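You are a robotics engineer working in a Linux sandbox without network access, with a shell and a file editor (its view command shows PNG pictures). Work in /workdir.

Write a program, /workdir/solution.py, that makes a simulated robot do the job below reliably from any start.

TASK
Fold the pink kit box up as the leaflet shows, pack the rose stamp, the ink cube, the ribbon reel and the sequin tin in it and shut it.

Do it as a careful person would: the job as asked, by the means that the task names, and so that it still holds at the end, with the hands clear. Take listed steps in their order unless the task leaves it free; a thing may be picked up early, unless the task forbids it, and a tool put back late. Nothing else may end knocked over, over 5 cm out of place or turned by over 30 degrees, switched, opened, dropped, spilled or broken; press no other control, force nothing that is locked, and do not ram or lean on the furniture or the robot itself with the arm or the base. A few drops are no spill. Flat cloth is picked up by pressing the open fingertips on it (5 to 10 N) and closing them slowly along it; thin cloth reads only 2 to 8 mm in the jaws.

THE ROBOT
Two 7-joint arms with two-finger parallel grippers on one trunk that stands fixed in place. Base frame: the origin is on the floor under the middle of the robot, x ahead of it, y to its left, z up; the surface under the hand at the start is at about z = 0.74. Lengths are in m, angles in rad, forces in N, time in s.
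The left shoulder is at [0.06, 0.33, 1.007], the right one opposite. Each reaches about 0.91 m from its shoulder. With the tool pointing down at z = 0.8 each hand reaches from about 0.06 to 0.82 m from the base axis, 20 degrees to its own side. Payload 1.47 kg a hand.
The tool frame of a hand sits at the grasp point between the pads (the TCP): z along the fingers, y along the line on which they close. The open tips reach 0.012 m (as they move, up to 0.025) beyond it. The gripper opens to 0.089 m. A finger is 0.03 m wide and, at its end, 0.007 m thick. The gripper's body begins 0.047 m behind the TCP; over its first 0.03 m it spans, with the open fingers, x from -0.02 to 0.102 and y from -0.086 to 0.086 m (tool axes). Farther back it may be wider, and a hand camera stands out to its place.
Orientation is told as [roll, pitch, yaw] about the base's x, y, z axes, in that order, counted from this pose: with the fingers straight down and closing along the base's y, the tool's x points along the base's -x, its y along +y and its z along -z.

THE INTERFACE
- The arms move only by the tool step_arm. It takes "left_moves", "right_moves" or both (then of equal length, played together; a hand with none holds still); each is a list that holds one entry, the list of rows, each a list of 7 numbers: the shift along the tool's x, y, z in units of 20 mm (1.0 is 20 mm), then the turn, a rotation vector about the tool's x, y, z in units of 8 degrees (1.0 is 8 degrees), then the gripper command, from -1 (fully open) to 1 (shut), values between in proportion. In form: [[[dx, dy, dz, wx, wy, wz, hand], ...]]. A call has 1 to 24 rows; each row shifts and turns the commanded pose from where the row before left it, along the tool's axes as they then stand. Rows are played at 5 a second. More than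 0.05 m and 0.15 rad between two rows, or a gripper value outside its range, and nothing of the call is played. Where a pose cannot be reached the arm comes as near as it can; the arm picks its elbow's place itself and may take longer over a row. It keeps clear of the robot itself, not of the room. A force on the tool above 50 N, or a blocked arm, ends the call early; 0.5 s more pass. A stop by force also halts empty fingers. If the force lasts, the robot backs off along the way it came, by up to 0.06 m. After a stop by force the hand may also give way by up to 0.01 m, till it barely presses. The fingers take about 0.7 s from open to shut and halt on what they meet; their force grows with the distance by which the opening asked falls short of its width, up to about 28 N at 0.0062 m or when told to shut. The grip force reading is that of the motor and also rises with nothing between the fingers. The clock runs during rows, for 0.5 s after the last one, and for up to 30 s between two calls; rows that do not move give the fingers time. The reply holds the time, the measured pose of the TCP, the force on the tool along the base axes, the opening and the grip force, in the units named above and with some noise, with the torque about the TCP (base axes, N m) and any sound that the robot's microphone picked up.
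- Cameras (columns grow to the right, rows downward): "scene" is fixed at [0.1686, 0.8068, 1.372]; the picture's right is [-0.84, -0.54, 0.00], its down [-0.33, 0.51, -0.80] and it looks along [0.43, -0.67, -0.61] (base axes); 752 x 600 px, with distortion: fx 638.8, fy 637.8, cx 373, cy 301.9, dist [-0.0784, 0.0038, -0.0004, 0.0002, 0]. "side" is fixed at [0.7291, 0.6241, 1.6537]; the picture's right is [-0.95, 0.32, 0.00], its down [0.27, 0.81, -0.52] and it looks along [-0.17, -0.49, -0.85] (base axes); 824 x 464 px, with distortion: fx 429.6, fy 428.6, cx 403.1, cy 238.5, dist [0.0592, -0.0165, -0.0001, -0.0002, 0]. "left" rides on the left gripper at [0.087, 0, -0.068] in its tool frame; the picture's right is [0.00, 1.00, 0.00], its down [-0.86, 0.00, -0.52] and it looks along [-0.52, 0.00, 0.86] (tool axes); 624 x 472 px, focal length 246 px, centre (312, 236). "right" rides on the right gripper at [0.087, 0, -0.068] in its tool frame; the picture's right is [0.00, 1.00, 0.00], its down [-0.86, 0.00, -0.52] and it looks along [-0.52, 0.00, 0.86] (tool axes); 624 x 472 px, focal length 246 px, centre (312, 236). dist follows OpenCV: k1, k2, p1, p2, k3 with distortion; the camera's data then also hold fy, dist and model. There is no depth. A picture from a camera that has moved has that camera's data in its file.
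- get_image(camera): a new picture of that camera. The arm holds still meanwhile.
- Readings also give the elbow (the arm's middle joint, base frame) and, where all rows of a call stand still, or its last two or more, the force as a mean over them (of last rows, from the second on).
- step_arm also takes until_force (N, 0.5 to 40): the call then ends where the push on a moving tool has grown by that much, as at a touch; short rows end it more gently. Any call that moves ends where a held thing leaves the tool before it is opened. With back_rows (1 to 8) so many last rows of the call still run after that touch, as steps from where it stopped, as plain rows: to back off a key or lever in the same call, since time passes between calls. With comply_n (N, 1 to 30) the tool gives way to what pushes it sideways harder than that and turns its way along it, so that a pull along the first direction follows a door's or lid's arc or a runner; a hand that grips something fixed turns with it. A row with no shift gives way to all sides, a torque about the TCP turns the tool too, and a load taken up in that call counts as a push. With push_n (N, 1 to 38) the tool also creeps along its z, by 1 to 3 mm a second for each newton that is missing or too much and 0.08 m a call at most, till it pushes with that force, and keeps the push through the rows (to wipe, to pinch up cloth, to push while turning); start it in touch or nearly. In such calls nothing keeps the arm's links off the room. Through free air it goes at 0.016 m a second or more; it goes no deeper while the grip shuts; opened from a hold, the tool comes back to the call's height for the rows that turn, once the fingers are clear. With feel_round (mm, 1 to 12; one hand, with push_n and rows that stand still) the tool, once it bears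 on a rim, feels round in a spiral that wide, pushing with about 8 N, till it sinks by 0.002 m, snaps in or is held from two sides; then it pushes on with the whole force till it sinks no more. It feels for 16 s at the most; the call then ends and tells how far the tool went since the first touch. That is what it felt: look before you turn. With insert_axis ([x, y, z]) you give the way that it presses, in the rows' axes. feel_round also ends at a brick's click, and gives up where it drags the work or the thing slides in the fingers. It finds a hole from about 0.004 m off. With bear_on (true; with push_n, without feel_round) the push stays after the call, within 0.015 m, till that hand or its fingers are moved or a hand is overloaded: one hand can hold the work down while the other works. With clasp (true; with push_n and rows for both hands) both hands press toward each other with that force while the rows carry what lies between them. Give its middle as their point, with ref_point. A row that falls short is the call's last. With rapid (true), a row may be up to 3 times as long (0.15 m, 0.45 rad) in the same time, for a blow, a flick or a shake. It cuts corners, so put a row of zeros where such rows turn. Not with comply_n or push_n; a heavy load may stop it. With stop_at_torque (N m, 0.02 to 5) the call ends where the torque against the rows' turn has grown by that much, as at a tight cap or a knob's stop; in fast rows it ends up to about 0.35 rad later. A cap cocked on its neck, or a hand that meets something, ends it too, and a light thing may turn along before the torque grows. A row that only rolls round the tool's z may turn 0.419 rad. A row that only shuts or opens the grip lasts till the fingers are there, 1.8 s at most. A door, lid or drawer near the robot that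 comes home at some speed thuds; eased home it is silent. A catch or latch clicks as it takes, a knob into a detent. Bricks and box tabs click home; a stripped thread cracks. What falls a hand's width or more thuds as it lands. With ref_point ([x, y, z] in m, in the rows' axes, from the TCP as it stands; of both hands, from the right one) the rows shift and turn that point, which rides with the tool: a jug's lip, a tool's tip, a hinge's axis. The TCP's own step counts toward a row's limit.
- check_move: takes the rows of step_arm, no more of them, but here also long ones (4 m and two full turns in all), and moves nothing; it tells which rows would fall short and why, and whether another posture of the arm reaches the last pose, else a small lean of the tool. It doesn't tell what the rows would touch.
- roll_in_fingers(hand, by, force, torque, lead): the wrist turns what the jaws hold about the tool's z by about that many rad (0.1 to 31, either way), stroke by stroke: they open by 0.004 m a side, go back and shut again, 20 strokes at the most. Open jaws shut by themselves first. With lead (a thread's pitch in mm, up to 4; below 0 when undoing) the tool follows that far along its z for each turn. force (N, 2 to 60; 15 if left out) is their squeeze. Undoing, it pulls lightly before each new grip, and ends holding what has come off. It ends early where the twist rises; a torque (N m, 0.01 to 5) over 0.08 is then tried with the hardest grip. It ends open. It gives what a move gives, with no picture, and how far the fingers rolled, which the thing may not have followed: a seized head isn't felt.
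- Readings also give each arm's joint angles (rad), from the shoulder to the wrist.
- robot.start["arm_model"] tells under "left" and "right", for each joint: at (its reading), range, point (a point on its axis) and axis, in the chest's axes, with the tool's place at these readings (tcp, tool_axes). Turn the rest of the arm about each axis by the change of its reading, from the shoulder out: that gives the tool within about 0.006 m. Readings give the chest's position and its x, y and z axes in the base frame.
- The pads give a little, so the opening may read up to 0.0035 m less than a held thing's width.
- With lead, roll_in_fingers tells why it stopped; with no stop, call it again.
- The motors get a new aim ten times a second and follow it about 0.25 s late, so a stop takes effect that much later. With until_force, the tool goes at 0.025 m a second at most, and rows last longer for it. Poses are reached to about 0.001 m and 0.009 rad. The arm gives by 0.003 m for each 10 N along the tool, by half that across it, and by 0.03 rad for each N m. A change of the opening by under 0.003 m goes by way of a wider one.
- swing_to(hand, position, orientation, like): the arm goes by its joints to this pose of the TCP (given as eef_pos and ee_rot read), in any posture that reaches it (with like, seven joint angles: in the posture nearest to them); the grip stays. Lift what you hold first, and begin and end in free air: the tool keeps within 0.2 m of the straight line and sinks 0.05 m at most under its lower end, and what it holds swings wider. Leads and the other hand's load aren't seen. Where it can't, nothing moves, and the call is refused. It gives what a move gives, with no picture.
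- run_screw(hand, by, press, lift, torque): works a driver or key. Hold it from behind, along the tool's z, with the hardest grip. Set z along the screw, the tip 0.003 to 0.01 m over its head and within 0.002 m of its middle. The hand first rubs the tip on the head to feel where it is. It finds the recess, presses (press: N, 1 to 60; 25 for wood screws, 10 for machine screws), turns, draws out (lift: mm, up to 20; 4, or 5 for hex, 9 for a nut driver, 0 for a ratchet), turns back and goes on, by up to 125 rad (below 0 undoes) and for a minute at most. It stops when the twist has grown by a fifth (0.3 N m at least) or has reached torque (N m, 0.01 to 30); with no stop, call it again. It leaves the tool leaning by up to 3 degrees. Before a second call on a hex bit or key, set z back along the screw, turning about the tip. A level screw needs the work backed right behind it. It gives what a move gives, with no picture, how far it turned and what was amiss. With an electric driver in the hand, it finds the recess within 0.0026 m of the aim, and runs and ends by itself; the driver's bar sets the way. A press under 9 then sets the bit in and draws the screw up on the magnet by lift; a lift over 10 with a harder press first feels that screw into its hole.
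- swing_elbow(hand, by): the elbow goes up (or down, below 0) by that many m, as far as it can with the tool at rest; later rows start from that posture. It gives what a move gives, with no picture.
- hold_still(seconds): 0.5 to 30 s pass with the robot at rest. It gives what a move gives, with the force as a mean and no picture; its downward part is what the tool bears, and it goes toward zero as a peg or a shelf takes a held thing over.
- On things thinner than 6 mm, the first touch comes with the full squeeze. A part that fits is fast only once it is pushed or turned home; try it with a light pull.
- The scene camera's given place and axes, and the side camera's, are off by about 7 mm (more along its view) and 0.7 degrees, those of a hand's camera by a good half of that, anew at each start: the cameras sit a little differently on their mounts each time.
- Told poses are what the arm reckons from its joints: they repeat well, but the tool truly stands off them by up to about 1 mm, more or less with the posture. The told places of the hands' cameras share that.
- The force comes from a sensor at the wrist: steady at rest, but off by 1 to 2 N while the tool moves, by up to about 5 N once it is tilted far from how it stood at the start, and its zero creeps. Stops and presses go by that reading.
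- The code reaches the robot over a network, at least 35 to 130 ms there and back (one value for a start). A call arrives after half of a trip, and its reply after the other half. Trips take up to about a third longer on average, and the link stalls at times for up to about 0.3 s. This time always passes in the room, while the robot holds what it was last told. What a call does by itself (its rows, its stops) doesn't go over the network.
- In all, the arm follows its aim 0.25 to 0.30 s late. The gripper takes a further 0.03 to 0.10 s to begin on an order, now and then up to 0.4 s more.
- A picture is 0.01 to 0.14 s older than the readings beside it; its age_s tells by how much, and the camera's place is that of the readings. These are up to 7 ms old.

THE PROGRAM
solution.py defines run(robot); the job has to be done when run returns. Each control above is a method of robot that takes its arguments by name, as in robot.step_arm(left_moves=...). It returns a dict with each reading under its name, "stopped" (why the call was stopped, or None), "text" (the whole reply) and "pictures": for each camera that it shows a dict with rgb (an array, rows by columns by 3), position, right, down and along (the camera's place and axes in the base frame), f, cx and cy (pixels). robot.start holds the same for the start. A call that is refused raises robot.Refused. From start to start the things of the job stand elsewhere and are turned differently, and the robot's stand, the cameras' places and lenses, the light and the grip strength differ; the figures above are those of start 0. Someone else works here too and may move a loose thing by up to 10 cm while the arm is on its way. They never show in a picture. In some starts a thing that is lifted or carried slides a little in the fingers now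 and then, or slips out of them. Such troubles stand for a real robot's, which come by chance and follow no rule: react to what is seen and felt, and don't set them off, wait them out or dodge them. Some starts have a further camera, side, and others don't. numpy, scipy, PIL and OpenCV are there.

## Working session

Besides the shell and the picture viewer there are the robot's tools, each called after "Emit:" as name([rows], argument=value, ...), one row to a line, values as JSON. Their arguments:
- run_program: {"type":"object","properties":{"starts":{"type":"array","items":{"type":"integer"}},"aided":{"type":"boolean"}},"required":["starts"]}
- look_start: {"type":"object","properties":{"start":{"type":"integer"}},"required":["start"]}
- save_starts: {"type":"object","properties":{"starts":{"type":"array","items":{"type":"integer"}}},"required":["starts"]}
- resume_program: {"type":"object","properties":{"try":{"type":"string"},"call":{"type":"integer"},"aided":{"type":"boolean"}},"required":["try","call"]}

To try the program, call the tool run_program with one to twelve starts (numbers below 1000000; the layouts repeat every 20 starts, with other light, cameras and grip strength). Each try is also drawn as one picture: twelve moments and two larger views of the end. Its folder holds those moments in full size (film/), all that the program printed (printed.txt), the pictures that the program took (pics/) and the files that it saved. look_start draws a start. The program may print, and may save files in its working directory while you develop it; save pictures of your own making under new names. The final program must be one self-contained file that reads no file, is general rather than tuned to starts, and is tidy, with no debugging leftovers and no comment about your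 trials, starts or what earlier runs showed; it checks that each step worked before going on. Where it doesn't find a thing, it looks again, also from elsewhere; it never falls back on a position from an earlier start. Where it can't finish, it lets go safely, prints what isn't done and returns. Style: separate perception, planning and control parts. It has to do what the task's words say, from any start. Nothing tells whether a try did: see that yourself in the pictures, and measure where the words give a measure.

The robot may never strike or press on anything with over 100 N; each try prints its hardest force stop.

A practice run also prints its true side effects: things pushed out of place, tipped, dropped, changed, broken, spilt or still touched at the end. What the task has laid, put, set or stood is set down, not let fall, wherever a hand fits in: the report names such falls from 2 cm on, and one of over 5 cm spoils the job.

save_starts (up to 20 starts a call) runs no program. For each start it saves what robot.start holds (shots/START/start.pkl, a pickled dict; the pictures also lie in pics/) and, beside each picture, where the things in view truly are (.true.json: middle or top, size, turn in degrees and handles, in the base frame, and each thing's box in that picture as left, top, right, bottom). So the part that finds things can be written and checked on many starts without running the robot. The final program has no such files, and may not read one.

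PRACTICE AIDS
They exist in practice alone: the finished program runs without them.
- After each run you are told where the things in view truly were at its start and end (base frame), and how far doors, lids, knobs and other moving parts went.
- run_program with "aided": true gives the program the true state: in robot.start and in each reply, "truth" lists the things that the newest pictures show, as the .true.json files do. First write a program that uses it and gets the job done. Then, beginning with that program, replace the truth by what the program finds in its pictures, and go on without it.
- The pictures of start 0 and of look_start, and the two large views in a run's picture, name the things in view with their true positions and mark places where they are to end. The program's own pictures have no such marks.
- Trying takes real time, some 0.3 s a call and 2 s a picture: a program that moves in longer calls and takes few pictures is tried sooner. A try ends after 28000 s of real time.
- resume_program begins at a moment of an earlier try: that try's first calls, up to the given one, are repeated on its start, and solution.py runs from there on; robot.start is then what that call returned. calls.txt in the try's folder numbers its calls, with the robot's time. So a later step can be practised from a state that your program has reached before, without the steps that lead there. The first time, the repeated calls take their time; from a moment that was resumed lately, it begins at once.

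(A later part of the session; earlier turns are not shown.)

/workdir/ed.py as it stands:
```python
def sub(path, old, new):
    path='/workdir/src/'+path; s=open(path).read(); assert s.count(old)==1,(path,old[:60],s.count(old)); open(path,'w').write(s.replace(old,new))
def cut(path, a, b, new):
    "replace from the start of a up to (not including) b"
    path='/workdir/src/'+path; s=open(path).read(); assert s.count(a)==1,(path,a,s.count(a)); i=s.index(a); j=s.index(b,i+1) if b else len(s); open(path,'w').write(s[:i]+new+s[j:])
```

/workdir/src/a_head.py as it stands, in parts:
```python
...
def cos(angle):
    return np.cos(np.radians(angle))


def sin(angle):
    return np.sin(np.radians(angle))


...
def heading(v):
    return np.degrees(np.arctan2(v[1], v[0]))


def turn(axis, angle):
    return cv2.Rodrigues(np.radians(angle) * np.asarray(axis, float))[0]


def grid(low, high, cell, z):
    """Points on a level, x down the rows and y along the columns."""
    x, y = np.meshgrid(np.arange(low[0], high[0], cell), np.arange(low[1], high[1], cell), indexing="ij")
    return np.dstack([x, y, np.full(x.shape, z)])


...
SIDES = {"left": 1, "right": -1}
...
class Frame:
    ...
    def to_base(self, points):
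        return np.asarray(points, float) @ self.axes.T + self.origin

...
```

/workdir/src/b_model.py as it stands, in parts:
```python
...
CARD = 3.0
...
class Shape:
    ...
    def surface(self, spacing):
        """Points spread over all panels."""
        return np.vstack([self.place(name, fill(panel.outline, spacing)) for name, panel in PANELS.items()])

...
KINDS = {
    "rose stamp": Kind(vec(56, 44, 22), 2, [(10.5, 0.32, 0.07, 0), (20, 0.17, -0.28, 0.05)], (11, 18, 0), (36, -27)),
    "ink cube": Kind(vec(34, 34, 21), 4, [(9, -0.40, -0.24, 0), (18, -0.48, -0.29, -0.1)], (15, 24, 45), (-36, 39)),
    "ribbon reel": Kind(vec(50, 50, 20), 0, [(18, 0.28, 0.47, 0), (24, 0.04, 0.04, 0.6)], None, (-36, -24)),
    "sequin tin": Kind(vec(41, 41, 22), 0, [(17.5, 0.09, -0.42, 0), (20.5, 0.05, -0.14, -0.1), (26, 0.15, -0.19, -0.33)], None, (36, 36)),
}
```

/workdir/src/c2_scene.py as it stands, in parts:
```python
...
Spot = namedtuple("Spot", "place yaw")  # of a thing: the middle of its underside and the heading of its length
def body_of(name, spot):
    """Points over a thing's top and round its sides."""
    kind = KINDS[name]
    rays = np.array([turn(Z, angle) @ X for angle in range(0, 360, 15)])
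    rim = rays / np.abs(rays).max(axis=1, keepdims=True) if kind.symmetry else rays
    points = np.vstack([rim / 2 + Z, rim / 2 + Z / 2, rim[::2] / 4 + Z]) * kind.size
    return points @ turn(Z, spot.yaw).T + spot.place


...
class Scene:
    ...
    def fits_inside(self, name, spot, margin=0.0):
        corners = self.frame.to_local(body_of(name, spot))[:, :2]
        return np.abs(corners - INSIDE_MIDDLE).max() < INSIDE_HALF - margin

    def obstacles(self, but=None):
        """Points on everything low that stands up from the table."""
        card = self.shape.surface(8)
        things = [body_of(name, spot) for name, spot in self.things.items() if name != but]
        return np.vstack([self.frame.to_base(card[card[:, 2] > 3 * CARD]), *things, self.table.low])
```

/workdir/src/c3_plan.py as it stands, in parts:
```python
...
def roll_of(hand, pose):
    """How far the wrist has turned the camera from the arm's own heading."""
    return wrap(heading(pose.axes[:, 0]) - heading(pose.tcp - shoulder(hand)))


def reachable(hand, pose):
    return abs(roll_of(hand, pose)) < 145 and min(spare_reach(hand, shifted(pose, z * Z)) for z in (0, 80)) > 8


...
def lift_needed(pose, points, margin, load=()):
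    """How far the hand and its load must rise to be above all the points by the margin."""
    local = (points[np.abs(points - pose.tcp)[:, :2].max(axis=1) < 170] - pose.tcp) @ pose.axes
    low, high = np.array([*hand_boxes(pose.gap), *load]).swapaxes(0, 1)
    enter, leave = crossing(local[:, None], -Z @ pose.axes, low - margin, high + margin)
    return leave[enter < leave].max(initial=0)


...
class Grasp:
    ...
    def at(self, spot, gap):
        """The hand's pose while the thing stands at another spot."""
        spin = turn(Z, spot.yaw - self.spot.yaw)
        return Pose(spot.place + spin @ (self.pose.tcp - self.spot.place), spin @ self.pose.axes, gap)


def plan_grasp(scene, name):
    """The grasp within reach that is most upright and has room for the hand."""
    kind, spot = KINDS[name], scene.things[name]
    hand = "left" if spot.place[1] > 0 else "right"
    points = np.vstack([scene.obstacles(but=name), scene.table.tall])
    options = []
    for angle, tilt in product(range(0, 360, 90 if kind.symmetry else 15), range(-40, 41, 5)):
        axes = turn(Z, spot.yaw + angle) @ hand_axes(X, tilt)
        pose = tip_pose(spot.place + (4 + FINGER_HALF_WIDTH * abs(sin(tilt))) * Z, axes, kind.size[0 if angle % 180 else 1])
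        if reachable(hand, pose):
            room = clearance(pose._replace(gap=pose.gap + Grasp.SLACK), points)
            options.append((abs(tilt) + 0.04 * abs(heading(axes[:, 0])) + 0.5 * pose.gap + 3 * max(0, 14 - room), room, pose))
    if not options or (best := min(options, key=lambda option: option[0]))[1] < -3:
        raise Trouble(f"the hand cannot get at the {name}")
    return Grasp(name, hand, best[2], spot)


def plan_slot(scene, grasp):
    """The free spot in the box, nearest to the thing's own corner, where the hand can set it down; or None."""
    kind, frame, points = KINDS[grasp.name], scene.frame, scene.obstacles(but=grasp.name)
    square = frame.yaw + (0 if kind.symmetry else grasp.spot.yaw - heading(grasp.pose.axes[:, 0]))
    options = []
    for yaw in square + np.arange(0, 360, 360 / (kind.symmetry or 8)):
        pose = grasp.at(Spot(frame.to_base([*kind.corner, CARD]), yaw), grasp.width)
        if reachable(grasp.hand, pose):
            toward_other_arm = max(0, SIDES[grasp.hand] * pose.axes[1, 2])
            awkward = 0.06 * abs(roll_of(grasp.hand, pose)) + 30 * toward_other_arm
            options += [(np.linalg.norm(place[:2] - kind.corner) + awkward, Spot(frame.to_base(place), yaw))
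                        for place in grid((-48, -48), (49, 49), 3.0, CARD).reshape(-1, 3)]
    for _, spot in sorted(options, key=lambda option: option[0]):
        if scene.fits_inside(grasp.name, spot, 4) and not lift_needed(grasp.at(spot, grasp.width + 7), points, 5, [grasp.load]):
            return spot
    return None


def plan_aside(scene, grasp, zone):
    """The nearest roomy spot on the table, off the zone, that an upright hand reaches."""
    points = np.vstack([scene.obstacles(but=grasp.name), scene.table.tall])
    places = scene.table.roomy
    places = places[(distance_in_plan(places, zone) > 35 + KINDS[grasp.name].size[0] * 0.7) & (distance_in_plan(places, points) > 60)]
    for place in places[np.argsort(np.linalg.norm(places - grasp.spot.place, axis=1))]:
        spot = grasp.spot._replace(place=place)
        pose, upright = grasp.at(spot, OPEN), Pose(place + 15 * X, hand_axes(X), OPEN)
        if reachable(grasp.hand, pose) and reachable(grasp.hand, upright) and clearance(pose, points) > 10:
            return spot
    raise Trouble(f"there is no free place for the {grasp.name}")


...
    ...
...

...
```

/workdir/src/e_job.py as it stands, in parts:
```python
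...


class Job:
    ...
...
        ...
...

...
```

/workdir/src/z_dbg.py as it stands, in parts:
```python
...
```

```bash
    return [name for name, spot in scene.things.items() if distance_in_plan(body_of(name, spot), zone).min() < 22]


def plan_work_place(scene):
    """The place at the table's edge, between the arms, that is nearest and has the fewest things in the way."""
    edge, frame = scene.table.frame, scene.frame
    goals = [Frame(edge.to_base([FROM_EDGE, -y * frame.lid_side, 0]), edge.yaw, frame.lid_side) for y in range(10, 81, 10)]
    return min(goals, key=lambda goal: (len(in_the_way(scene, room_needed(frame, goal))), np.linalg.norm(goal.origin - frame.origin)))


def is_at(frame, goal):
    ends = np.array([-60 * Y, 280 * Y])
    return (np.abs(goal.to_local(frame.to_base(ends)) - ends) < (8, 12, 1)).all()


def plan_shove(scene, hands, goal):
    """For each hand the path of its shut fingers, in that notch of the blank's end which takes the push."""
    frames = shove_frames(scene.frame, goal, 20)
    points = grid((-110, -160), (111, 321), 43.5, 0.0).reshape(-1, 3)
    sliding = unit((frames[10].to_base(points) - frames[9].to_base(points)) @ frames[10].axes)
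    (across, along, _), moment = sliding.mean(axis=0), np.cross(points, sliding).mean(axis=0)[2]

    def weaker_push(sides):
        pushes = np.linalg.solve([[1, 1], [155, -300]], [across, moment - along * 85 * sides[0 if along > 0 else 1]])
        return min(-pushes * sides)

    def in_notch(end, side, lean, off=0.0):
        axes = hand_axes(end * Y, -lean)
        face = -side * FINGER_END * axes[:, 1] * np.sign(axes[0, 1])
        face[2] = -abs(face[2])
        return tip_pose([(80.5 + off) * side, (313 if end > 0 else -160) + off * end, 0.6], axes, 0, face)

    def strain(end, side, lean):
        pose = frames[0].pose(in_notch(end, side, lean, 7))
        short = max(0, 12 - spare_reach(hands[end], shifted(pose, 60 * Z)))
        return lean + 20 * short + max(0, 5 - clearance(pose, scene.table.tall))

    paths = {}
    for end, side in zip((-1, 1), max(product((1, -1), repeat=2), key=weaker_push)):
        pose = partial(in_notch, end, side, min(range(0, 41, 4), key=partial(strain, end, side)))
        paths[hands[end]] = ([frames[0].pose(pose(off)) for off in (7, 3)] + [step.pose(pose()) for step in frames]
                             + [goal.pose(pose(off)) for off in (0, 0, 7)])
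    return paths


# =============================================================================
# Planning: the strokes that fold the card (box frame)
#
# An end is -1 for the hand at the front wall and 1 for the hand at the lid.
# Card springs back by nearly half, so each crease is bent well past its angle.
# =============================================================================

Hold = namedtuple("Hold", "x y gap lean force")
Station = namedtuple("Station", "end hold x y camera")  # the working hand, the other's hold, and where to look from
Fold = namedtuple("Fold", "station catch_at push_at bend seconds enough")

FOLDS = {
    "far side": Fold(Station(-1, Hold(-22, 65, OPEN, 18, 32), 50, -110, -Y), -10, -62, 152, 20, 80),
    "near side": Fold(Station(-1, Hold(10, 65, 55, 18, 30), -50, -110, -Y), None, -62, 152, 20, 80),
    "far wing": Fold(Station(1, Hold(-25, 162, OPEN, 22, 32), 45, 320, Y), 232, 276, 158, 15, 87),
    "near wing": Fold(Station(1, Hold(5, 162, 50, 22, 30), -45, 320, Y), None, 276, 158, 15, 87),
    "flap": Fold(Station(1, Hold(0, 175, 60, 25, 32), 0, 340, X), 0, 0, 114, 0, 42),
}
BACK_EARS = Station(1, Hold(0, -150, OPEN, 10, 25), 0, 90, Y)
FRONT_EARS = Station(-1, Hold(0, 55, 60, 22, 32), 0, -110, -Y)
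FRONT = FRONT_EARS._replace(y=-150, camera=X)
BACK = Station(1, Hold(0, -56, 50, 20, 20), 0, 340, X)


def hold_pose(station, height):
    hold, end = station.hold, -station.end
    axes = hand_axes(end * Y, 0, end * hold.lean)
    return tip_pose([hold.x, hold.y, height], axes, hold.gap, 13 * axes[:, 0])


def look_pose(station, height=110):
    return tip_pose([station.x, station.y, height], hand_axes(station.camera), OPEN)


class Stroke:
    """Poses that lay the lower edge of one open finger's pad against a panel as it turns about its crease."""

    def __init__(self, name, along, camera, length=None):
        panel = PANELS[name]
        self.out = panel.out
        self.crease = panel.hinge * (X + Y) + along * np.abs(np.cross(panel.out, Z))
        self.length = length or ((panel.outline - panel.hinge[:2]) @ panel.out[:2]).max()
        self.axes = hand_axes(camera, *(4 * panel.out[:2]))

    def at(self, angle, beyond, lift=0.0, gap=OPEN):
        pad = self.axes[:, 1] * np.sign(self.axes[:, 1] @ self.out) * gap / 2
        point = self.crease + (self.length + beyond) * (self.out * cos(angle) + Z * sin(angle)) + lift * Z
        return tip_pose(point, self.axes, gap, pad)

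    def prise(self, level, bend, press):
        """Press the pad on the flat panel's cut edge and take it up by friction, so that it stays off the table."""
        up = [shifted(self.at(a, 0, level - (a == 0)), -press * (self.out * cos(a - 15) + 0.4 * Z * max(0, sin(a - 15))))
              for a in (0, 0, 10, 20, 30, bend)]
        return up, [self.at(a, 12) for a in np.linspace(bend - 8, 0.15 * bend, 4)]

    def scoop(self, level):
        """Slide the fingertip under the edge and start it upward."""
        return [self.at(0, 6, level), self.at(0, -4, level)] + [self.at(a, -7, min(level, 0) * (1 - a / 45)) for a in (10, 20, 30)]

    def behind(self, angle, beyond):
        """Behind the rising panel, the jaws narrowing to keep off the hand that holds."""
        return self.at(angle, beyond, gap=np.interp(angle, [45, 100], [OPEN, 45]))

    def push_over(self, start, bend):
        return [self.behind(a, np.interp(a, [40, 90], [-7, -9])) for a in np.linspace(start, bend, 12)]

    def let_back(self, bend):
        return [self.behind(bend - back, beyond) for back, beyond in ((20, -9), (40, -2), (56, 12))]


def ear_stroke(end, side):
    """The poses before, for and after pushing an ear in; the other finger backs its side wall."""
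    out, inward = end * Y, -side * X

    def at(angle, radius=46):
        gap = radius * sin(max(angle, 90)) + np.interp(angle, [120, 158], [14, 3])
        point = vec(84 * side, 101 * end, 10) + radius * (out * cos(angle) + inward * sin(angle))
        return tip_pose(point - inward * gap / 2, hand_axes(out), gap)

    return shifted(at(0), -38 * inward), [at(a) for a in np.linspace(0, 158, 12)], [at(a) for a in (135, 110, 85, 60)]


def rising(end, angle):
    """The way along a panel that has turned up by this angle at one end of the floor."""
    return vec(0, end * cos(angle), sin(angle))


def straddle(wall, slope, gap=6, out=22):
    """The jaws round the inner wall, which stands at this slope on the front wall at its angle."""
    point = PANELS["front wall"].hinge + 52 * rising(-1, wall) + out * rising(-1, slope)
    return tip_pose(point, hand_axes(X, 0, slope - 90), gap)


def rolling(wall, top, inner, lean, lag=0, out=24, off=3.5):
    """One finger behind the front wall and the other's tip on the inner wall, for these three crease angles."""
    axes, hinge, slope = hand_axes(X, 0, -lean), PANELS["front wall"].hinge, wall + top + inner
    point = 51 * rising(-1, wall) + 7 * rising(-1, wall + top) + out * rising(-1, slope) + off * rising(-1, slope - 90)
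    closing, normal = -axes[:, 1], rising(-1, wall - lag + 90)
    gap = np.clip((point @ normal + 2.5) / (closing @ normal) - FINGER_END / 2, 0, OPEN)
    return tip_pose(hinge + point, axes, gap, closing * (gap + FINGER_END) / 2)


ROLL_UP = [(45, 42, 4, 45, 5), (55, 48, 6, 45, 7), (65, 56, 8, 45, 8), (74, 66, 11, 45, 8), (82, 78, 14, 45, 6)]
ROLL_OVER = [(86, 88, 20, 40, 2), (88, 85, 45, 30), (89, 80, 68, 18, 0, 27), (90, 78, 78, 6, 0, 34), (90, 72, 95, 0, 0, 36)]


def on_flap(wall, flap, gap=0, out=20):
    """The jaws round the lid's flap, for this angle of the back wall; the flap straightens as the wall rises."""
    slope = wall + np.interp(wall, [0, 90], [flap, 22])
    point = PANELS["back wall"].hinge + 219.3 * rising(1, wall) + out * rising(1, slope)
    return tip_pose(point, turn(X, slope - 90) @ hand_axes(X, -20), gap)


def on_lid(wall, lid, out, lean, gap=OPEN, off=0):
    """One fingertip on the lid's outside; with the jaws open, the other is behind the back wall."""
    axes, slope = hand_axes(X, 0, lean), wall + lid
    point = PANELS["back wall"].hinge + 51 * rising(1, wall) + out * rising(1, slope) + (CARD / 2 + off) * rising(1, slope - 90)
    return tip_pose(point, axes, gap, axes[:, 1] * (gap + FINGER_END) / 2)


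def lid_ajar(angle):
    return on_lid(88, 92 - angle, 91, angle + 9.5)


UNDER_LID = [(37, 0, 290, 45, 0), (25, 0, 250, 55, 0), (20, 0, 200, 62, 0), (24, 0, 155, 65, 0)]
LID_OVER = [(40, 0, 155, 65, 0), (55, 8, 150, 58, 0), (75, 12, 140, 50, 0), (88, 18, 125, 45, 40), (89, 35, 100, 38),
            (89, 48, 86, 34), (89, 60, 86, 31), (88, 70, 86, 29.5), (88, 70, 91, 29.5)]


def at_front(y, z, lean=10):
    """The shut fingers of the front hand, with the edge that faces the box at this place."""
    axes = hand_axes(-Y, 0, -lean)
    return tip_pose([0, y, z], axes, 0, -FINGER_HALF_WIDTH * axes[:, 0])


def tuck_stroke():
    """Turn the flap of the lid, which stands ajar, down and in over the front wall."""
    return [at_front(-64 - 43 * cos(a), 110 - 43 * sin(a) - np.interp(a, [20, 90], [13, 4])) for a in (20, 35, 50, 65, 78, 90)]


E
cat > src/e_job.py <<'E'
class Eyes:
    """Takes the pictures."""

    def __init__(self, robot, arms):
        self.robot, self.arms = robot, arms
        self.gains = {camera: white_balance(picture) for camera, picture in robot.start["pictures"].items()}
        self.mounts = {camera: np.zeros(6) for camera in self.gains}

    def look(self, cameras=SIDES):
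        hands = {hand: self.arms.pose(hand) for hand in SIDES}
        return [View(camera, self.robot.get_image(camera=camera)["pictures"][camera], self.gains[camera], self.mounts[camera], hands)
                for camera in cameras]


# =============================================================================
# Control: the job
# =============================================================================

TABLE_HEIGHT = 740.0
SURVEY = [(215, 100, 90), (215, 170, -30), (215, 170, -150)]
SWEEP = [(320, 230, -150), (320, 230, -30), (320, 230, 90)]


def require(condition, otherwise):
    if not condition:
        raise Trouble(otherwise)


class Job:
    """Each step checks its result and raises Trouble if it failed; it can then be called again."""

    def __init__(self, robot):
        self.arms = Arms(robot)
        self.eyes = Eyes(robot, self.arms)
        self.scene = Scene()
        self.goal = self.holding = None

    def steps(self):
        return [("find the box and the things", self.survey),
                ("bring the blank to the table's edge", self.place_blank),
                *[(f"fold the {name} up", partial(self.fold, name)) for name in ("far side", "near side")],
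                *[(f"fold the {ACROSS[side]} {ALONG[station.end]} ear in", partial(self.fold_ear, station, side))
                  for station in (BACK_EARS, FRONT_EARS) for side in (station.end, -station.end)],
                ("crease the top of the front wall", self.crease_front),
                ("raise the front wall", self.raise_front),
                ("roll the inner wall over and lock it", self.lock_front),
                *[(f"fold the lid's {name} in", partial(self.fold, name)) for name in ("far wing", "near wing", "flap")],
                ("raise the back wall", self.raise_back),
                *[(f"pack the {name}", partial(self.pack, name)) for name in KINDS],
                ("see all four things in the box", self.check_packed),
                ("shut the lid", self.shut)]

    # ---- moving and looking -------------------------------------------------

    @property
    def hands(self):
        return {side * self.scene.frame.lid_side: hand for hand, side in SIDES.items()}

    def stroke(self, hand, poses, step, settle=0, **options):
        """Go through poses given in the box's frame."""
        self.arms.go(hand, [self.scene.frame.pose(pose) for pose in poses], step, settle, **options)

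    def travel(self, hand, pose, cruise=70, settle=2):
        """Take an empty hand up, over and down to a pose."""
        route = plan_route(self.scene, hand, self.arms.aim[hand], pose, cruise)
        slowing = [shifted(pose, 12 * Z)] * int(route[-1].tcp[2] > pose.tcp[2] + 20)
        self.arms.go(hand, route + slowing + [pose], settle=settle)

    def reach(self, hand, pose, settle=0):
        self.travel(hand, self.scene.frame.pose(pose), settle=settle)

    def travel_both(self, poses, cruise=70):
        """Move both hands, first the one that makes room for the other."""
        self.release()
        for hand in sorted(poses, key=lambda h: SIDES[h] * (self.arms.aim[h].tcp - poses[h].tcp)[1]):
            self.travel(hand, poses[hand], cruise)

    def release(self):
        for hand in list(self.arms.unloaded):
            self.arms.lift(hand, self.scene.height + 100)
        self.holding = None

    def stand_back(self):
        self.travel_both({hand: lookout(self.scene.table.frame, hand) for hand in SIDES})

    def look_around(self, edge, places):
        views = []
        for place in places:
            self.arms.together({hand: wrist_turn(hand, self.arms.aim[hand], lookout(edge, hand, *place)) for hand in SIDES}, settle=3)
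            views += self.eyes.look()
        return views

    def look_at_box(self):
        views = self.eyes.look()
        require(self.scene.track_box(views), "the box is not in sight")
        return views

    def search(self):
        """Find the box and the things anew, from all round."""
        self.stand_back()
        views = self.look_around(self.scene.table.frame, SWEEP)
        self.scene.track_box(views)
        for name in KINDS:
            if not self.scene.spot(views, name, 170):
                self.scene.spot(views, name)

    def let_go(self):
        """Open what pinches and take both hands off the work."""
        arms = self.arms
        for hand in sorted(SIDES, key=lambda h: h in arms.unloaded):
            if hand not in arms.unloaded and 1 < arms.pose(hand).gap < 25:
                arms.grip(hand, 35)
            arms.lift(hand, TABLE_HEIGHT + 110)
        self.holding = None

    # ---- getting ready ------------------------------------------------------

    def survey(self):
        """Map the table, feel its height, and true the hands' cameras on the flat blank."""
        scene, arms = self.scene, self.arms
        views = self.eyes.look()
        edge = find_table_edge(views + self.eyes.look(["scene"]), TABLE_HEIGHT)
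        for hand in SIDES:
            arms.swing(hand, lookout(edge, hand, 215, 190))
        views += self.look_around(edge, SURVEY + SWEEP)
        frame, _ = fit_box(views, search_box(views, scene.shape, TABLE_HEIGHT), scene.shape)
        hand = "right" if frame.lid_side > 0 else "left"
        arms.go(hand, [frame.pose(tip_pose([-30, -40, z], hand_axes(-Y), 0)) for z in (100, 20)], settle=2)
        require(arms.touch(hand, -35 * Z, 3), "the table is not felt")
        frame.origin[2] = tip_of(arms.pose(hand))[2] - CARD
        arms.lift(hand, frame.origin[2] + 100)
        scene.frame, share = fit_box(views, frame, scene.shape, mounts=[self.eyes.mounts[hand] for hand in SIDES])
        require(share > 0.75, "the flat box is not in sight")
        for name in KINDS:
            require(scene.spot(views, name) or scene.spot(self.eyes.look(["scene"]), name), f"the {name} is not in sight")
        places = np.array([spot.place for spot in scene.things.values()])
        scene.table = Table(views, scene.height, scene.frame.to_base(scene.shape.surface(8)), places)
        self.goal = plan_work_place(scene)

    def place_blank(self):
        scene = self.scene
        for _ in range(8):
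            self.travel_both({hand: lookout(scene.table.frame, hand, 230, 170) for hand in SIDES})
            views = self.look_at_box()
            for name in KINDS:
                scene.spot(views, name, 140)
            zone = room_needed(scene.frame, self.goal)
            if names := in_the_way(scene, zone):
                self.move_thing(names[0], lambda grasp: plan_aside(scene, grasp, zone))
            elif is_at(scene.frame, self.goal):
                return
            else:
                self.shove()
        raise Trouble("the blank does not come to its place")

    def shove(self):
        paths = plan_shove(self.scene, self.hands, self.goal)
        self.travel_both({hand: shifted(path[0], 45 * Z) for hand, path in paths.items()}, 45)
        before = self.scene.frame
        self.look_at_box()
        if is_at(self.scene.frame, before):
            paths = plan_shove(self.scene, self.hands, self.goal)
            self.arms.together({hand: path[:1] for hand, path in paths.items()}, 10)
            self.arms.together(paths)

    # ---- folding ------------------------------------------------------------

    def take_station(self, station):
        """Hold the box down with one hand and look at it with the other, which is returned."""
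        worker, holder = self.hands[station.end], self.hands[-station.end]
        if self.holding != station.hold:
            self.hover({worker: look_pose(station), holder: hold_pose(station, 75)})
            self.stroke(holder, [hold_pose(station, z) for z in (75, 19, 7)], FAST)
            self.arms.bear_down(holder, station.hold.force, 4)
            self.holding = station.hold
        self.inspect(station)
        return worker

    def hover(self, poses):
        """Bring both hands to poses in the box's frame, following the box if it is found elsewhere."""
        for _ in range(3):
            before = self.scene.frame
            self.travel_both({hand: before.pose(pose) for hand, pose in poses.items()})
            views = self.look_at_box()
            if is_at(self.scene.frame, before):
                return views
        raise Trouble("the box does not stay in its place")

    def inspect(self, station):
        self.reach(self.hands[station.end], look_pose(station), settle=2)
        return self.look_at_box()

    def prise(self, hand, stroke, bend, press):
        """Lift the edge of a panel that lies flat on the table; returns the table's level as felt beside it."""
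        def offset():
            return self.scene.frame.to_local(self.arms.pose(hand).tcp) - stroke.at(0, 0).tcp

        self.reach(hand, stroke.at(0, 8, 6))
        require(self.arms.touch(hand, -12 * Z, 3, 1.0) and abs(level := offset()[2]) < 2.4, "the table is not felt beside the card")
        self.stroke(hand, [stroke.at(0, beyond, level - 1) for beyond in (5, -5)], 5)
        felt = (offset() @ stroke.out) * stroke.out
        for poses, step in zip(stroke.prise(level, bend, press), (10, 15)):
            self.stroke(hand, [shifted(pose, felt) for pose in poses], step)
        return level

    def fold(self, name):
        fold, angle = FOLDS[name], self.scene.angle(name)
        hand = self.take_station(fold.station)
        stroke = Stroke(name, fold.push_at, fold.station.camera)
        if angle > 30:
            self.reach(hand, stroke.behind(angle - 20, 12))
        else:
            level = -6 if fold.catch_at is None else self.prise(hand, Stroke(name, fold.catch_at, fold.station.camera), 32, 8) + 0.5
            if fold.catch_at is None:
                self.reach(hand, stroke.at(0, 10, 4))
            self.stroke(hand, [stroke.at(0, 10, 4)], 15)
            self.stroke(hand, stroke.scoop(level), 5)
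        self.stroke(hand, stroke.push_over(angle - 15 if angle > 30 else 40, fold.bend), 10, 1)
        self.arms.wait(fold.seconds)
        self.stroke(hand, stroke.let_back(fold.bend), 12)
        self.scene.expect({name: fold.enough + 6})
        angle = self.scene.measure(self.inspect(fold.station), name, range(0, 121, 2))
        require(angle >= fold.enough, f"it stands at only {angle:.0f} degrees")

    def fold_ear(self, station, side):
        name = f"{ACROSS[side]} {ALONG[station.end]} ear"
        hand = self.take_station(station)
        start, push, back = ear_stroke(station.end, side)
        self.reach(hand, start)
        self.stroke(hand, push, 14, 4)
        self.stroke(hand, back, 25)
        self.scene.expect({name: 85})
        angle = self.scene.measure(self.inspect(station), name, range(-15, 121, 3))
        require(angle >= 72, f"it stands at only {angle:.0f} degrees")

    def crease_front(self):
        hand = self.take_station(FRONT)
        stroke = Stroke("wall top", 0, X, 56)
        level = self.prise(hand, stroke, 40, 9)
        self.stroke(hand, [stroke.at(0, beyond, level) for beyond in (6, -3)], 5)
        self.stroke(hand, [stroke.at(a, np.interp(a, [0, 30, 90], [-3, -6, -8])) for a in range(8, 113, 8)], 8, 1)
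        self.stroke(hand, [stroke.at(a, beyond) for a, beyond in ((80, -6), (50, -2), (35, 16))], 14)
        self.scene.expect({"wall top": 45, "inner wall": 8})
        angle = self.scene.measure(self.inspect(FRONT), "wall top", range(-8, 81, 2), ["inner wall"])
        require(angle >= 28, f"it stands at only {angle:.0f} degrees")

    def raise_front(self):
        hand = self.take_station(FRONT)
        wall = self.scene.angle("front wall")
        slope = wall + self.scene.angle("wall top") + self.scene.angle("inner wall")
        self.reach(hand, straddle(wall, slope - 4, 30, 76), settle=1)
        self.stroke(hand, [straddle(wall, slope - 4, 30, 31), straddle(wall, slope - 2, 20), straddle(wall, slope)], 12, 1)
        self.stroke(hand, [straddle(*angles) for angles in ((20, 62), (45, 80), (70, 98), (96, 116))], 10, 2)
        self.stroke(hand, [straddle(65, 102), straddle(45, 90), straddle(45, 90, 25), straddle(45, 90, 25, 71)], 12)
        self.scene.expect({"front wall": 33})
        angle = self.scene.measure(self.inspect(FRONT), "front wall", range(0, 71, 2), ["inner wall"])
        require(angle >= 20, f"it stands at only {angle:.0f} degrees")

    def lock_front(self):
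        arms, hand = self.arms, self.take_station(FRONT)
        self.reach(hand, rolling(40, 42, 4, 45, 0, 70, 20))
        self.stroke(hand, [rolling(40, 42, 4, 45, 0, 24, 18)], 20)
        self.stroke(hand, [rolling(*state) for state in ROLL_UP], 8)
        for state in ROLL_OVER:
            self.stroke(hand, [rolling(*state)], 7)
            require(arms.force(hand)[2] < 32, "the inner wall jams")
        thickness = arms.grip(hand, 0)
        arms.grip(hand, 30)
        self.scene.expect({"front wall": 90, "wall top": 90, "inner wall": 90})
        require(6 < thickness < 17, "the inner wall is not down inside")
        for x in (0, 45, -45):
            self.reach(hand, tip_pose([x, -84, 64], hand_axes(-Y), 0))
            arms.touch(hand, -28 * Z, 25, 1.5)
            if arms.clicks >= 2:
                break
        require(arms.clicks, "the tabs did not click")
        self.scene.firm = ("near side", "far side", "front wall", "wall top")
        self.scene.expect({name: 89 for name in ("near side", "far side", "near front ear", "far front ear")})

    def raise_back(self):
        """Lift the lid by its flap till the back wall is upright, and let it sink back as far as it will."""
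        scene, hand = self.scene, self.take_station(BACK)
        wall, flap = scene.angle("back wall"), scene.angle("flap")
        self.reach(hand, on_flap(wall, flap, 40, 60))
        self.stroke(hand, [on_flap(wall, flap, 40)], 15)
        require(0.8 < self.arms.grip(hand, 0) < 8, "the flap is not in the jaws")
        self.stroke(hand, [on_flap(a, flap) for a in np.linspace(wall, 92, 10)], 15, 1)
        self.arms.wait(10)
        self.stroke(hand, [on_flap(a, flap) for a in (80, 70, 60, 50)], 15)
        self.arms.grip(hand, 50)
        self.stroke(hand, [on_flap(50, flap, 50, 75)], FAST)
        scene.expect({"back wall": 37, "flap": 40})
        self.stand_back()
        angle = scene.measure(self.look_at_box(), "back wall", range(0, 71), ["lid", "near wing", "far wing"])
        require(angle >= 28, f"it stands at only {angle:.0f} degrees")

    # ---- packing ------------------------------------------------------------

    def approach(self, name):
        """Bring the open hand over a thing till a close look confirms where it stands; returns the grasp."""
        scene, period = self.scene, 360 / (KINDS[name].symmetry or 1)
        for _ in range(4):
            grasp = plan_grasp(scene, name)
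            poses = {hand: lookout(scene.table.frame, hand) for hand in SIDES}
            poses[grasp.hand] = shifted(grasp.at(grasp.spot, grasp.width + Grasp.SLACK), 45 * Z)
            self.travel_both(poses, 50)
            require(scene.spot(self.eyes.look([grasp.hand]), name, 140), f"the {name} is not where it was")
            place, turned = scene.things[name].place, wrap(scene.things[name].yaw - grasp.spot.yaw, period)
            if np.linalg.norm(place - grasp.spot.place) < 8 and abs(turned) < 8:
                spot = Spot(place, grasp.spot.yaw + turned)
                return Grasp(name, grasp.hand, grasp.at(spot, grasp.width), spot)
        raise Trouble(f"the {name} does not stay in its place")

    def move_thing(self, name, choose_spot):
        """Pick a thing up, carry it low and set it down on the spot chosen for the grasp."""
        scene, arms, grasp = self.scene, self.arms, self.approach(name)
        hand, spot = grasp.hand, choose_spot(grasp)
        around = grasp.at(grasp.spot, grasp.width + Grasp.SLACK)
        arms.go(hand, [shifted(around, 28 * Z)], 10)
        arms.go(hand, [around], 5, until_force=6)
        try:
            require(abs(arms.grip(hand, 0) - grasp.width) < 5, f"the {name} is not in the jaws")
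            self.carry(grasp, spot)
            if scene.fits_inside(name, spot):
                self.look_at_box()
                spot = choose_spot(grasp)
                self.carry(grasp, spot)
            scene.things[name] = spot
        finally:
            self.set_down(grasp)
        arms.lift(hand, scene.height + 85)
        require(scene.spot(self.eyes.look([hand]), name, 100), f"the {name} is not where it was put")

    def carry(self, grasp, spot):
        route = plan_route(self.scene, grasp.hand, self.arms.aim[grasp.hand], grasp.at(spot, 0), 24, grasp)
        self.arms.go(grasp.hand, route, 22, 2, carrying=True)

    def set_down(self, grasp):
        """Lower what the hand holds till it stands, then open the jaws a little."""
        arms, hand = self.arms, grasp.hand
        if abs(arms.pose(hand).gap - grasp.width) < 5 and (height := arms.aim[hand].tcp[2] - grasp.pose.tcp[2]) > 2:
            if height < 14 or not arms.touch(hand, (12 - height) * Z, 4, 5.0):
                arms.touch(hand, -18 * Z, 3.5, 1.5)
        arms.grip(hand, min(arms.pose(hand).gap + 8, OPEN))

    def pack(self, name):
        """Where the hand cannot get into the box with the grasp it has, the thing is first set down nearer."""
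        scene = self.scene

        def choose_spot(grasp):
            return plan_slot(scene, grasp) or plan_aside(scene, grasp, scene.frame.to_base(scene.shape.surface(15)))

        for _ in range(2):
            if not scene.fits_inside(name, scene.things[name]):
                self.move_thing(name, choose_spot)
        require(scene.fits_inside(name, scene.things[name]), "it is not inside the box")

    def look_into_box(self):
        self.travel_both({self.hands[1]: lookout(self.scene.table.frame, self.hands[1]),
                          self.hands[-1]: self.scene.frame.pose(tip_pose([-70, -20, 130], hand_axes(X), OPEN))})
        return self.look_at_box()

    def check_packed(self):
        for name in KINDS:
            self.pack(name)
        views = self.look_into_box()
        for name in KINDS:
            require(self.scene.spot(views, name, 100) and self.scene.fits_inside(name, self.scene.things[name]), f"the {name} is not in it")

    # ---- shutting -----------------------------------------------------------

    def shut(self):
        """One hand brings the lid over; the other keeps the box from sliding, tucks the flap in and presses the lid home."""
        scene, arms, front, back = self.scene, self.arms, self.hands[-1], self.hands[1]
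        self.hover({front: at_front(-140, 70, 35), back: on_lid(*UNDER_LID[0])})
        gently = partial(self.stroke, until_force=18)
        gently(front, [at_front(y, 40, 35) for y in (-110, -92)], 15)
        self.stroke(back, [on_lid(*state) for state in UNDER_LID], 25)
        scene.expect({"back wall": 60, "lid": 35})
        gently(back, [on_lid(*state) for state in LID_OVER], 15)
        self.stroke(front, [at_front(-125, 45, 35), at_front(-125, 85)], FAST)
        gently(front, tuck_stroke(), 5)
        for angle, y in ((15, -66), (10, -77)):
            poses = {back: lid_ajar(angle), front: at_front(y, 63)}
            arms.together({hand: between(arms.aim[hand], scene.frame.pose(pose), 4) for hand, pose in poses.items()})
        self.stroke(front, [at_front(-100, 66), at_front(-100, 100)], 15)
        gently(back, [lid_ajar(5), lid_ajar(1)], 4)
        gently(front, [at_front(-66, 70, 4), at_front(-66, 62, 4)], 15)
        arms.bear_down(front, 10, 6)
        self.stroke(back, [on_lid(90, 89, 94, 12)], 4)
        arms.wait(10)
        self.stroke(back, [on_lid(88, 90, 84, 12, OPEN, 10)], 6)
        arms.lift(back, scene.height + 120)
        scene.expect({"back wall": 89, "lid": 91, "flap": 90, "near wing": 90, "far wing": 90, "near back ear": 90, "far back ear": 90})
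        self.travel_both({back: lookout(scene.table.frame, back), front: scene.frame.pose(at_front(-170, 60, 35)._replace(gap=OPEN))})
        arms.wait(5)
        angle = scene.measure(self.look_at_box(), "lid", range(20, 94), ["near wing", "far wing", "flap"])
        require(angle >= 88, f"it stands open by {91 - angle:.0f} degrees")
        self.stand_back()


def accomplish(job, what, step, failures):
    """Try a step a few times, letting go and looking round after each failure; tells whether it worked."""
    for attempt in range(5):
        try:
            if attempt and job.scene.table:
                job.search()
            step()
            return True
        except failures as failure:
            print(f"Could not {what}: {failure}")
            with suppress(*failures):
                job.let_go()
    return False


def run(robot):
    job = Job(robot)
    steps = job.steps()
    for number, (what, step) in enumerate(steps):
        if not accomplish(job, what, step, (Trouble, robot.Refused)):
            print("Not done: " + "; ".join(what for what, _ in steps[number:]) + ".")
            return
    print("The box is folded, packed and shut.")
E
./py - <<'E'
from ed import *
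sub('a_head.py','from functools','from contextlib import suppress\nfrom functools')
E
cat > src/z_dbg.py <<'E'


# ---------------- development layer ----------------
import pickle, sys, time, traceback
SH={'inner wall':'IW','wall top':'WT','front wall':'FW','back wall':'BW','lid':'LID','lid flap':'FL','left lid wing':'LW','right lid wing':'RW','left side':'LS','right side':'RS','left front ear':'LFE','right front ear':'RFE','left back ear':'LBE','right back ear':'RBE'}
class D: n=0; T={}; prev={}; log=[]; job=None; t=0; f=None; marks={}; out=[]
def say(*a): D.f.write(' '.join(map(str,a))+'\n'); D.f.flush()
def f1(v): return ','.join(f'{x:.1f}' for x in v)
def tr():
    o={SH[n[13:]]:t['now'] for n,t in D.T.items() if 'now' in t and n[13:] in SH}
    return ' '.join(f'{k}={o[k]:.0f}' for k in SH.values() if k in o and abs(o[k]-D.prev.get(k,0))>1.4 and not D.prev.update({k:o[k]}))
def true_angle(panel,ls):
    n=panel.replace('near','left' if ls>0 else 'right').replace('far','right' if ls>0 else 'left').replace('wing','lid wing').replace('flap','lid flap')
    return D.T.get('pink kit box '+n,{}).get('now')
def spy(robot):
    class R:
        start=robot.start; Refused=robot.Refused
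        def __getattr__(s,k):
            def f(**kw):
                r=getattr(robot,k)(**kw); D.n+=1; D.t=r.get('t',D.t)
                D.T.update({t['name']:t for t in r.get('truth',[])})
                for p in r.get('pictures',{}).values(): p['call']=D.n
                if k=='step_arm' and D.job.scene.frame:
                    fr=D.job.scene.frame; st=[x.name for x in traceback.extract_stack() if x.name not in('f','play','go','together','move','stroke','<lambda>','run','accomplish','<module>','w')][-2:]
                    A=Arms(s); A.reading=r
                    b=D.T.get('pink kit box'); b=f"b{b['centre'][0]*1000:.0f},{b['centre'][1]*1000:.0f},{b['yaw']:.0f}"+(f" tilt{b['tilt']}" if b['tilt'] else '') if b else ''
                    if b==D.prev.get('b'): b=''
                    else: D.prev['b']=b
                    say(f' {D.n}','/'.join(st),*[f"{h[0]} {f1(fr.to_local(tip_of(A.pose(h))))} g{A.pose(h).gap:.1f} F{f1(A.force(h)@fr.axes)}" for h in SIDES if h+'_moves' in kw],b,tr())
                for l in r['text'].split('\n'):
                    if not l.startswith(('t:','left_','right_','chest','taken','stops so','hardest')) and 'joints allow' not in l and 'as was asked' not in l and l.strip(): say(f'  [{D.n}]',l[:170])
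                return r
            return f
    return R()
_vi=View.__init__
def vi(s,camera,picture,gains,mount,hands):
    _vi(s,camera,picture,gains,mount,hands); s.rec=(camera,picture.get('call'),gains,mount,{h:tuple(p) for h,p in hands.items()})
View.__init__=vi
def fst(f): return f and (f.origin.copy(),f.yaw,f.lid_side)
def rec(kind,s,views,*a):
    D.log.append(dict(kind=kind,n=D.n,views=[v.rec for v in views],frame=fst(s.frame),angles=dict(s.shape.angles),firm=s.firm,things={k:tuple(v) for k,v in s.things.items()},args=a,T=dict(D.T)))
_fit=fit_box
def fit_box(*a,**k):
    f,q=_fit(*a,**k); b=D.T.get('pink kit box')
    say(f'FIT {D.n} {f1(f.origin[:2])},{f.yaw:.1f} q{q:.2f}',f"err {f1(f.origin[:2]-1000*np.array(b['centre'][:2]))},{wrap(f.yaw-b['yaw'],180):.1f}" if b else '',tr()); return f,q
_tb,_me,_sp=Scene.track_box,Scene.measure,Scene.spot
def tb(s,views): rec('track',s,views); return _tb(s,views)
def me(s,views,panel,angles,riders=()):
    rec('measure',s,views,panel,angles,riders); a=_me(s,views,panel,angles,riders); t=true_angle(panel,s.frame.lid_side)
    say(f'MEASURE {D.n} {panel} {a} true {t}')
    if TRUST and t is not None: s.expect({panel:t}); return t
    return a
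def sp(s,views,name,within=None):
    rec('spot',s,views,name,within); ok=_sp(s,views,name,within); t=D.T.get(name)
    say(f'SPOT {D.n} {name}',(f1(s.things[name].place[:2])+(f" err {f1(s.things[name].place[:2]-1000*np.array(t['centre'][:2]))} {KINDS[name].symmetry and wrap(s.things[name].yaw-t['yaw'],360/KINDS[name].symmetry):.0f}" if t else '')) if ok else 'no'); return ok
Scene.track_box,Scene.measure,Scene.spot=tb,me,sp
def state(j):
    s=j.scene; t=s.table
    return dict(n=D.n,frame=fst(s.frame),goal=fst(j.goal),angles=dict(s.shape.angles),firm=s.firm,things={k:tuple(v) for k,v in s.things.items()},table=t and {**t.__dict__,'frame':fst(t.frame)},
        holding=j.holding and tuple(j.holding),aim={h:tuple(p) for h,p in j.arms.aim.items()},unloaded={h:tuple(p) for h,p in j.arms.unloaded.items()},clicks=j.arms.clicks,gains=j.eyes.gains,mounts=j.eyes.mounts)
def restore(j,d):
    s=j.scene; D.n=d['n']; s.frame=Frame(*d['frame']); j.goal=Frame(*d['goal']); s.shape=Shape(d['angles']); s.firm=d['firm']; s.things={k:Spot(*v) for k,v in d['things'].items()}
    s.table=Table.__new__(Table); s.table.__dict__.update(d['table']); s.table.frame=Frame(*d['table']['frame']); j.holding=d['holding'] and Hold(*d['holding'])
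    j.arms.aim={h:Pose(*p) for h,p in d['aim'].items()}; j.arms.unloaded={h:Pose(*p) for h,p in d['unloaded'].items()}; j.arms.clicks=d['clicks']; j.eyes.gains=d['gains']; j.eyes.mounts=d['mounts']
_print=print
def print(*a): say('PRINT',D.n,*a); _print(D.n,*a)
def run(robot):
    D.f=open('log.txt','w'); r=spy(robot); r.start.setdefault('pictures',{}); job=D.job=Job(r); first=0
    if RESUME:
        import base64,zlib
        first,d=pickle.loads(zlib.decompress(base64.b64decode(RESUME))); restore(job,d)
    try:
        for i,(what,step) in list(enumerate(job.steps()))[first:LAST]:
            say(f'STEP {i} {what} call {D.n} t {D.t:.0f}'); D.marks[i]=state(job)
            if not accomplish(job,what,step,(Trouble,robot.Refused)): print('GAVE UP',what); break
        else: print('DONE',f't {D.t:.0f}')
    except Exception: print(traceback.format_exc()[-600:])
    finally: pickle.dump((D.log,D.marks),open('log.pkl','wb'))
E
cat > mk.py <<'E'
"""mk.py final | mk.py [trust] [last=N] [from=RUN:STEP]"""
import sys,glob,pickle,zlib,base64,subprocess
A=dict((a.split('=')+[1])[:2] for a in sys.argv[1:])
s=''.join(open(f).read() for f in sorted(glob.glob('/workdir/src/[a-e]*.py')))
if 'final' not in A:
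    R=None
    if 'from' in A:
        run,i=A['from'].split(':'); d=pickle.load(open(glob.glob(f'/workdir/runs/{run}*/log.pkl')[0],'rb'))[1][int(i)]
        R=base64.b64encode(zlib.compress(pickle.dumps((int(i),d)))); print('resume at call',d['n'])
    s+=open('/workdir/src/z_dbg.py').read()+f"TRUST={'trust' in A}; LAST={A.get('last')}; RESUME={R!r}\n"
    if 'tries' in A: s=s.replace('for attempt in range(5)',f"for attempt in range({A['tries']})")
    if 'add' in A: s+=open(A['add']).read()
open('/workdir/solution.py','w').write(s); exec(compile(s,'solution.py','exec'),{}); print(len(s.split('\n')),'lines'); subprocess.run('date')
E
./py mk.py trust tries=2; python3 -m pyflakes solution.py 2>&1 | head
cat > v/a.py <<'E'
from P import *
# dry planning on the four surveyed tables
for run,s in (('043_start29',9),('043_start37',17),('043_start25',5),('043_start30',10)):
    V,f,q=survey_views(run); S=Scene(); S.frame=f; T=truth(s)
    S.things={n:Spot(np.r_[np.array(T[n]['centre'][:2])*1000,S.height],T[n]['yaw']*(KINDS[n].symmetry>0)) for n in KINDS}
    S.table=Table(V[:10],S.height,f.to_base(S.shape.surface(8)),np.array([p.place for p in S.things.values()]))
    t0=time.time(); g=plan_work_place(S); zone=room_needed(f,g); print(s,g.origin,in_the_way(S,zone),round(time.time()-t0,1))
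    for n in in_the_way(S,zone):
        G=plan_grasp(S,n); S.things[n]=plan_aside(S,G,zone); print('  aside',n,S.things[n].place)
    hands={side*f.lid_side:h for h,side in SIDES.items()}
    print('  shove',{h:f.to_local(tip_of(p[0])).round().tolist()+[round(np.degrees(np.arccos(-p[0].axes[2,2])))] for h,p in plan_shove(S,hands,g).items()})
    S.frame=g; S.shape=Shape({**{n:90 for n in PANELS if 'tab' not in n and n!='floor'},'back wall':37,'lid':0,'flap':40})
    for n in KINDS:
        t0=time.time(); G=plan_grasp(S,n); sl=plan_slot(S,G); t1=time.time(); R=plan_route(S,G.hand,G.pose._replace(gap=0),G.at(sl,0),24,G); S.things[n]=sl
        print('  ',n,G.hand,G.width,'cam',round(heading(G.pose.axes[:,0])),'tilt',round(np.degrees(np.arccos(-G.pose.axes[2,2]))),'slot',g.to_local(sl.place)[:2].round(),round(heading(G.at(sl,0).axes[:,0])),'z',[int(tip_of(p)[2]-S.height) for p in R][::3],min(round(clearance(p,S.table.tall)) for p in R),round(t1-t0,1),round(time.time()-t1,1))
E
./py v/a.py
```

```text
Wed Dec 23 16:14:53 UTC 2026
1654 lines
python3.13: No module named pyflakes
9 [491.62 -10.44 739.34] ['ink cube'] 0.4
  aside ink cube [484.   472.   739.34]
  shove {'right': [-94.0, -167.0, 1.0, 0], 'left': [94.0, 320.0, 1.0, 0]}
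   rose stamp right 56.0 cam 35 tilt 15 slot [  3. -27.] 90 z [24, 24, 24, 24, 24, 24, 24, 67, 80, 84] 9 0.9 0.5
   ink cube left 34.0 cam 20 tilt 0 slot [-36.  33.] 0 z [24, 39, 39, 24, 24, 24, 24, 24, 24, 24, 24, 24, 70, 24, 24] 12 0.2 0.8
   ribbon reel right 50.0 cam 0 tilt 0 slot [24. 36.] 45 z [24, 24, 24, 24, 24, 24, 24, 24, 68, 68, 68] 21 21.3 0.7Traceback (most recent call last):
  File "/workdir/v/a.py", line 14, in <module>
    t0=time.time(); G=plan_grasp(S,n); sl=plan_slot(S,G); t1=time.time(); R=plan_route(S,G.hand,G.pose._replace(gap=0),G.at(sl,0),24,G); S.things[n]=sl
                                                                                                                       ~~~~^^^^^^
  File "src", line 731, in at
AttributeError: 'NoneType' object has no attribute 'yaw'
```

```bash
cd /workdir && ./py - <<'E'
from ed import *
sub('c2_scene.py','''    rays = np.array([turn(Z, angle) @ X for angle in range(0, 360, 15)])
''','''    angles = np.arange(0, 360, 15)[:, None]
    rays = X * cos(angles) + Y * sin(angles)
''')
sub('b_model.py','(36, -27))','(33, -27))'); sub('b_model.py','(-36, -24))','(-39, -21))')
cut('c3_plan.py','def plan_slot','def plan_aside','''def plan_slot(scene, grasp, within):
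    """The free spot in the box, within so many mm of the thing's own corner, where the hand can set it down; or None."""
    kind, frame, points = KINDS[grasp.name], scene.frame, scene.obstacles(but=grasp.name)
    square = frame.yaw + (0 if kind.symmetry else grasp.spot.yaw - heading(grasp.pose.axes[:, 0]))
    places = grid((-48, -48), (49, 49), 3.0, CARD).reshape(-1, 3)
    distances = np.linalg.norm(places[:, :2] - kind.corner, axis=1)
    options = []
    for yaw in square + np.arange(0, 360, 360 / (kind.symmetry or 4)):
        pose = grasp.at(Spot(frame.to_base([*kind.corner, CARD]), yaw), grasp.width)
        if reachable(grasp.hand, pose):
            toward_other_arm = max(0, SIDES[grasp.hand] * pose.axes[1, 2])
            awkward = 0.06 * abs(roll_of(grasp.hand, pose)) + 30 * toward_other_arm
            options += [(distance + awkward, Spot(frame.to_base(place), yaw))
                        for place, distance in zip(places, distances) if distance < within]
    for _, spot in sorted(options, key=lambda option: option[0]):
        if scene.fits_inside(grasp.name, spot, 4) and not lift_needed(grasp.at(spot, grasp.width + 7), points, 4, [grasp.load]):
            return spot
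    return None


''')
sub('c3_plan.py','spot.place + (4 + FINGER','spot.place + (5 + FINGER')
cut('e_job.py','        def choose_spot(grasp):','        require(scene.fits_inside(name, scene.things[name]), "it is not inside','''        def choose_spot(within, grasp):
            return plan_slot(scene, grasp, within) or plan_aside(scene, grasp, scene.frame.to_base(scene.shape.surface(15)))

        for within in (14, np.inf):
            if not scene.fits_inside(name, scene.things[name]):
                self.move_thing(name, partial(choose_spot, within))
''')
s=open('v/a.py').read().replace('sl=plan_slot(S,G);','sl=plan_slot(S,G,14)\n        if not sl:\n            S.things[n]=plan_aside(S,G,g.to_base(S.shape.surface(15))); print("   regrasp at",S.things[n].place); G=plan_grasp(S,n); sl=plan_slot(S,G,999)\n       '); open('v/a.py','w').write(s)
E
./py v/a.py
```

```text
9 [491.62 -10.44 739.34] ['ink cube'] 0.4
  aside ink cube [484.   472.   739.34]
  shove {'right': [-94.0, -167.0, 1.0, 0], 'left': [94.0, 320.0, 1.0, 0]}
   rose stamp right 56.0 cam 35 tilt 15 slot [ 21. -27.] 90 z [24, 24, 24, 24, 24, 24, 24, 72, 85, 46] 8 0.1 0.5
   ink cube left 34.0 cam 20 tilt 0 slot [-36.  33.] 0 z [24, 40, 40, 24, 24, 24, 24, 24, 24, 24, 24, 24, 71, 24, 24] 12 0.1 0.9
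   regrasp at [ 644.   -352.    739.34]Traceback (most recent call last):
  File "/workdir/v/a.py", line 17, in <module>
    t1=time.time(); R=plan_route(S,G.hand,G.pose._replace(gap=0),G.at(sl,0),24,G); S.things[n]=sl
                                                                 ~~~~^^^^^^
  File "src", line 732, in at
AttributeError: 'NoneType' object has no attribute 'yaw'
```

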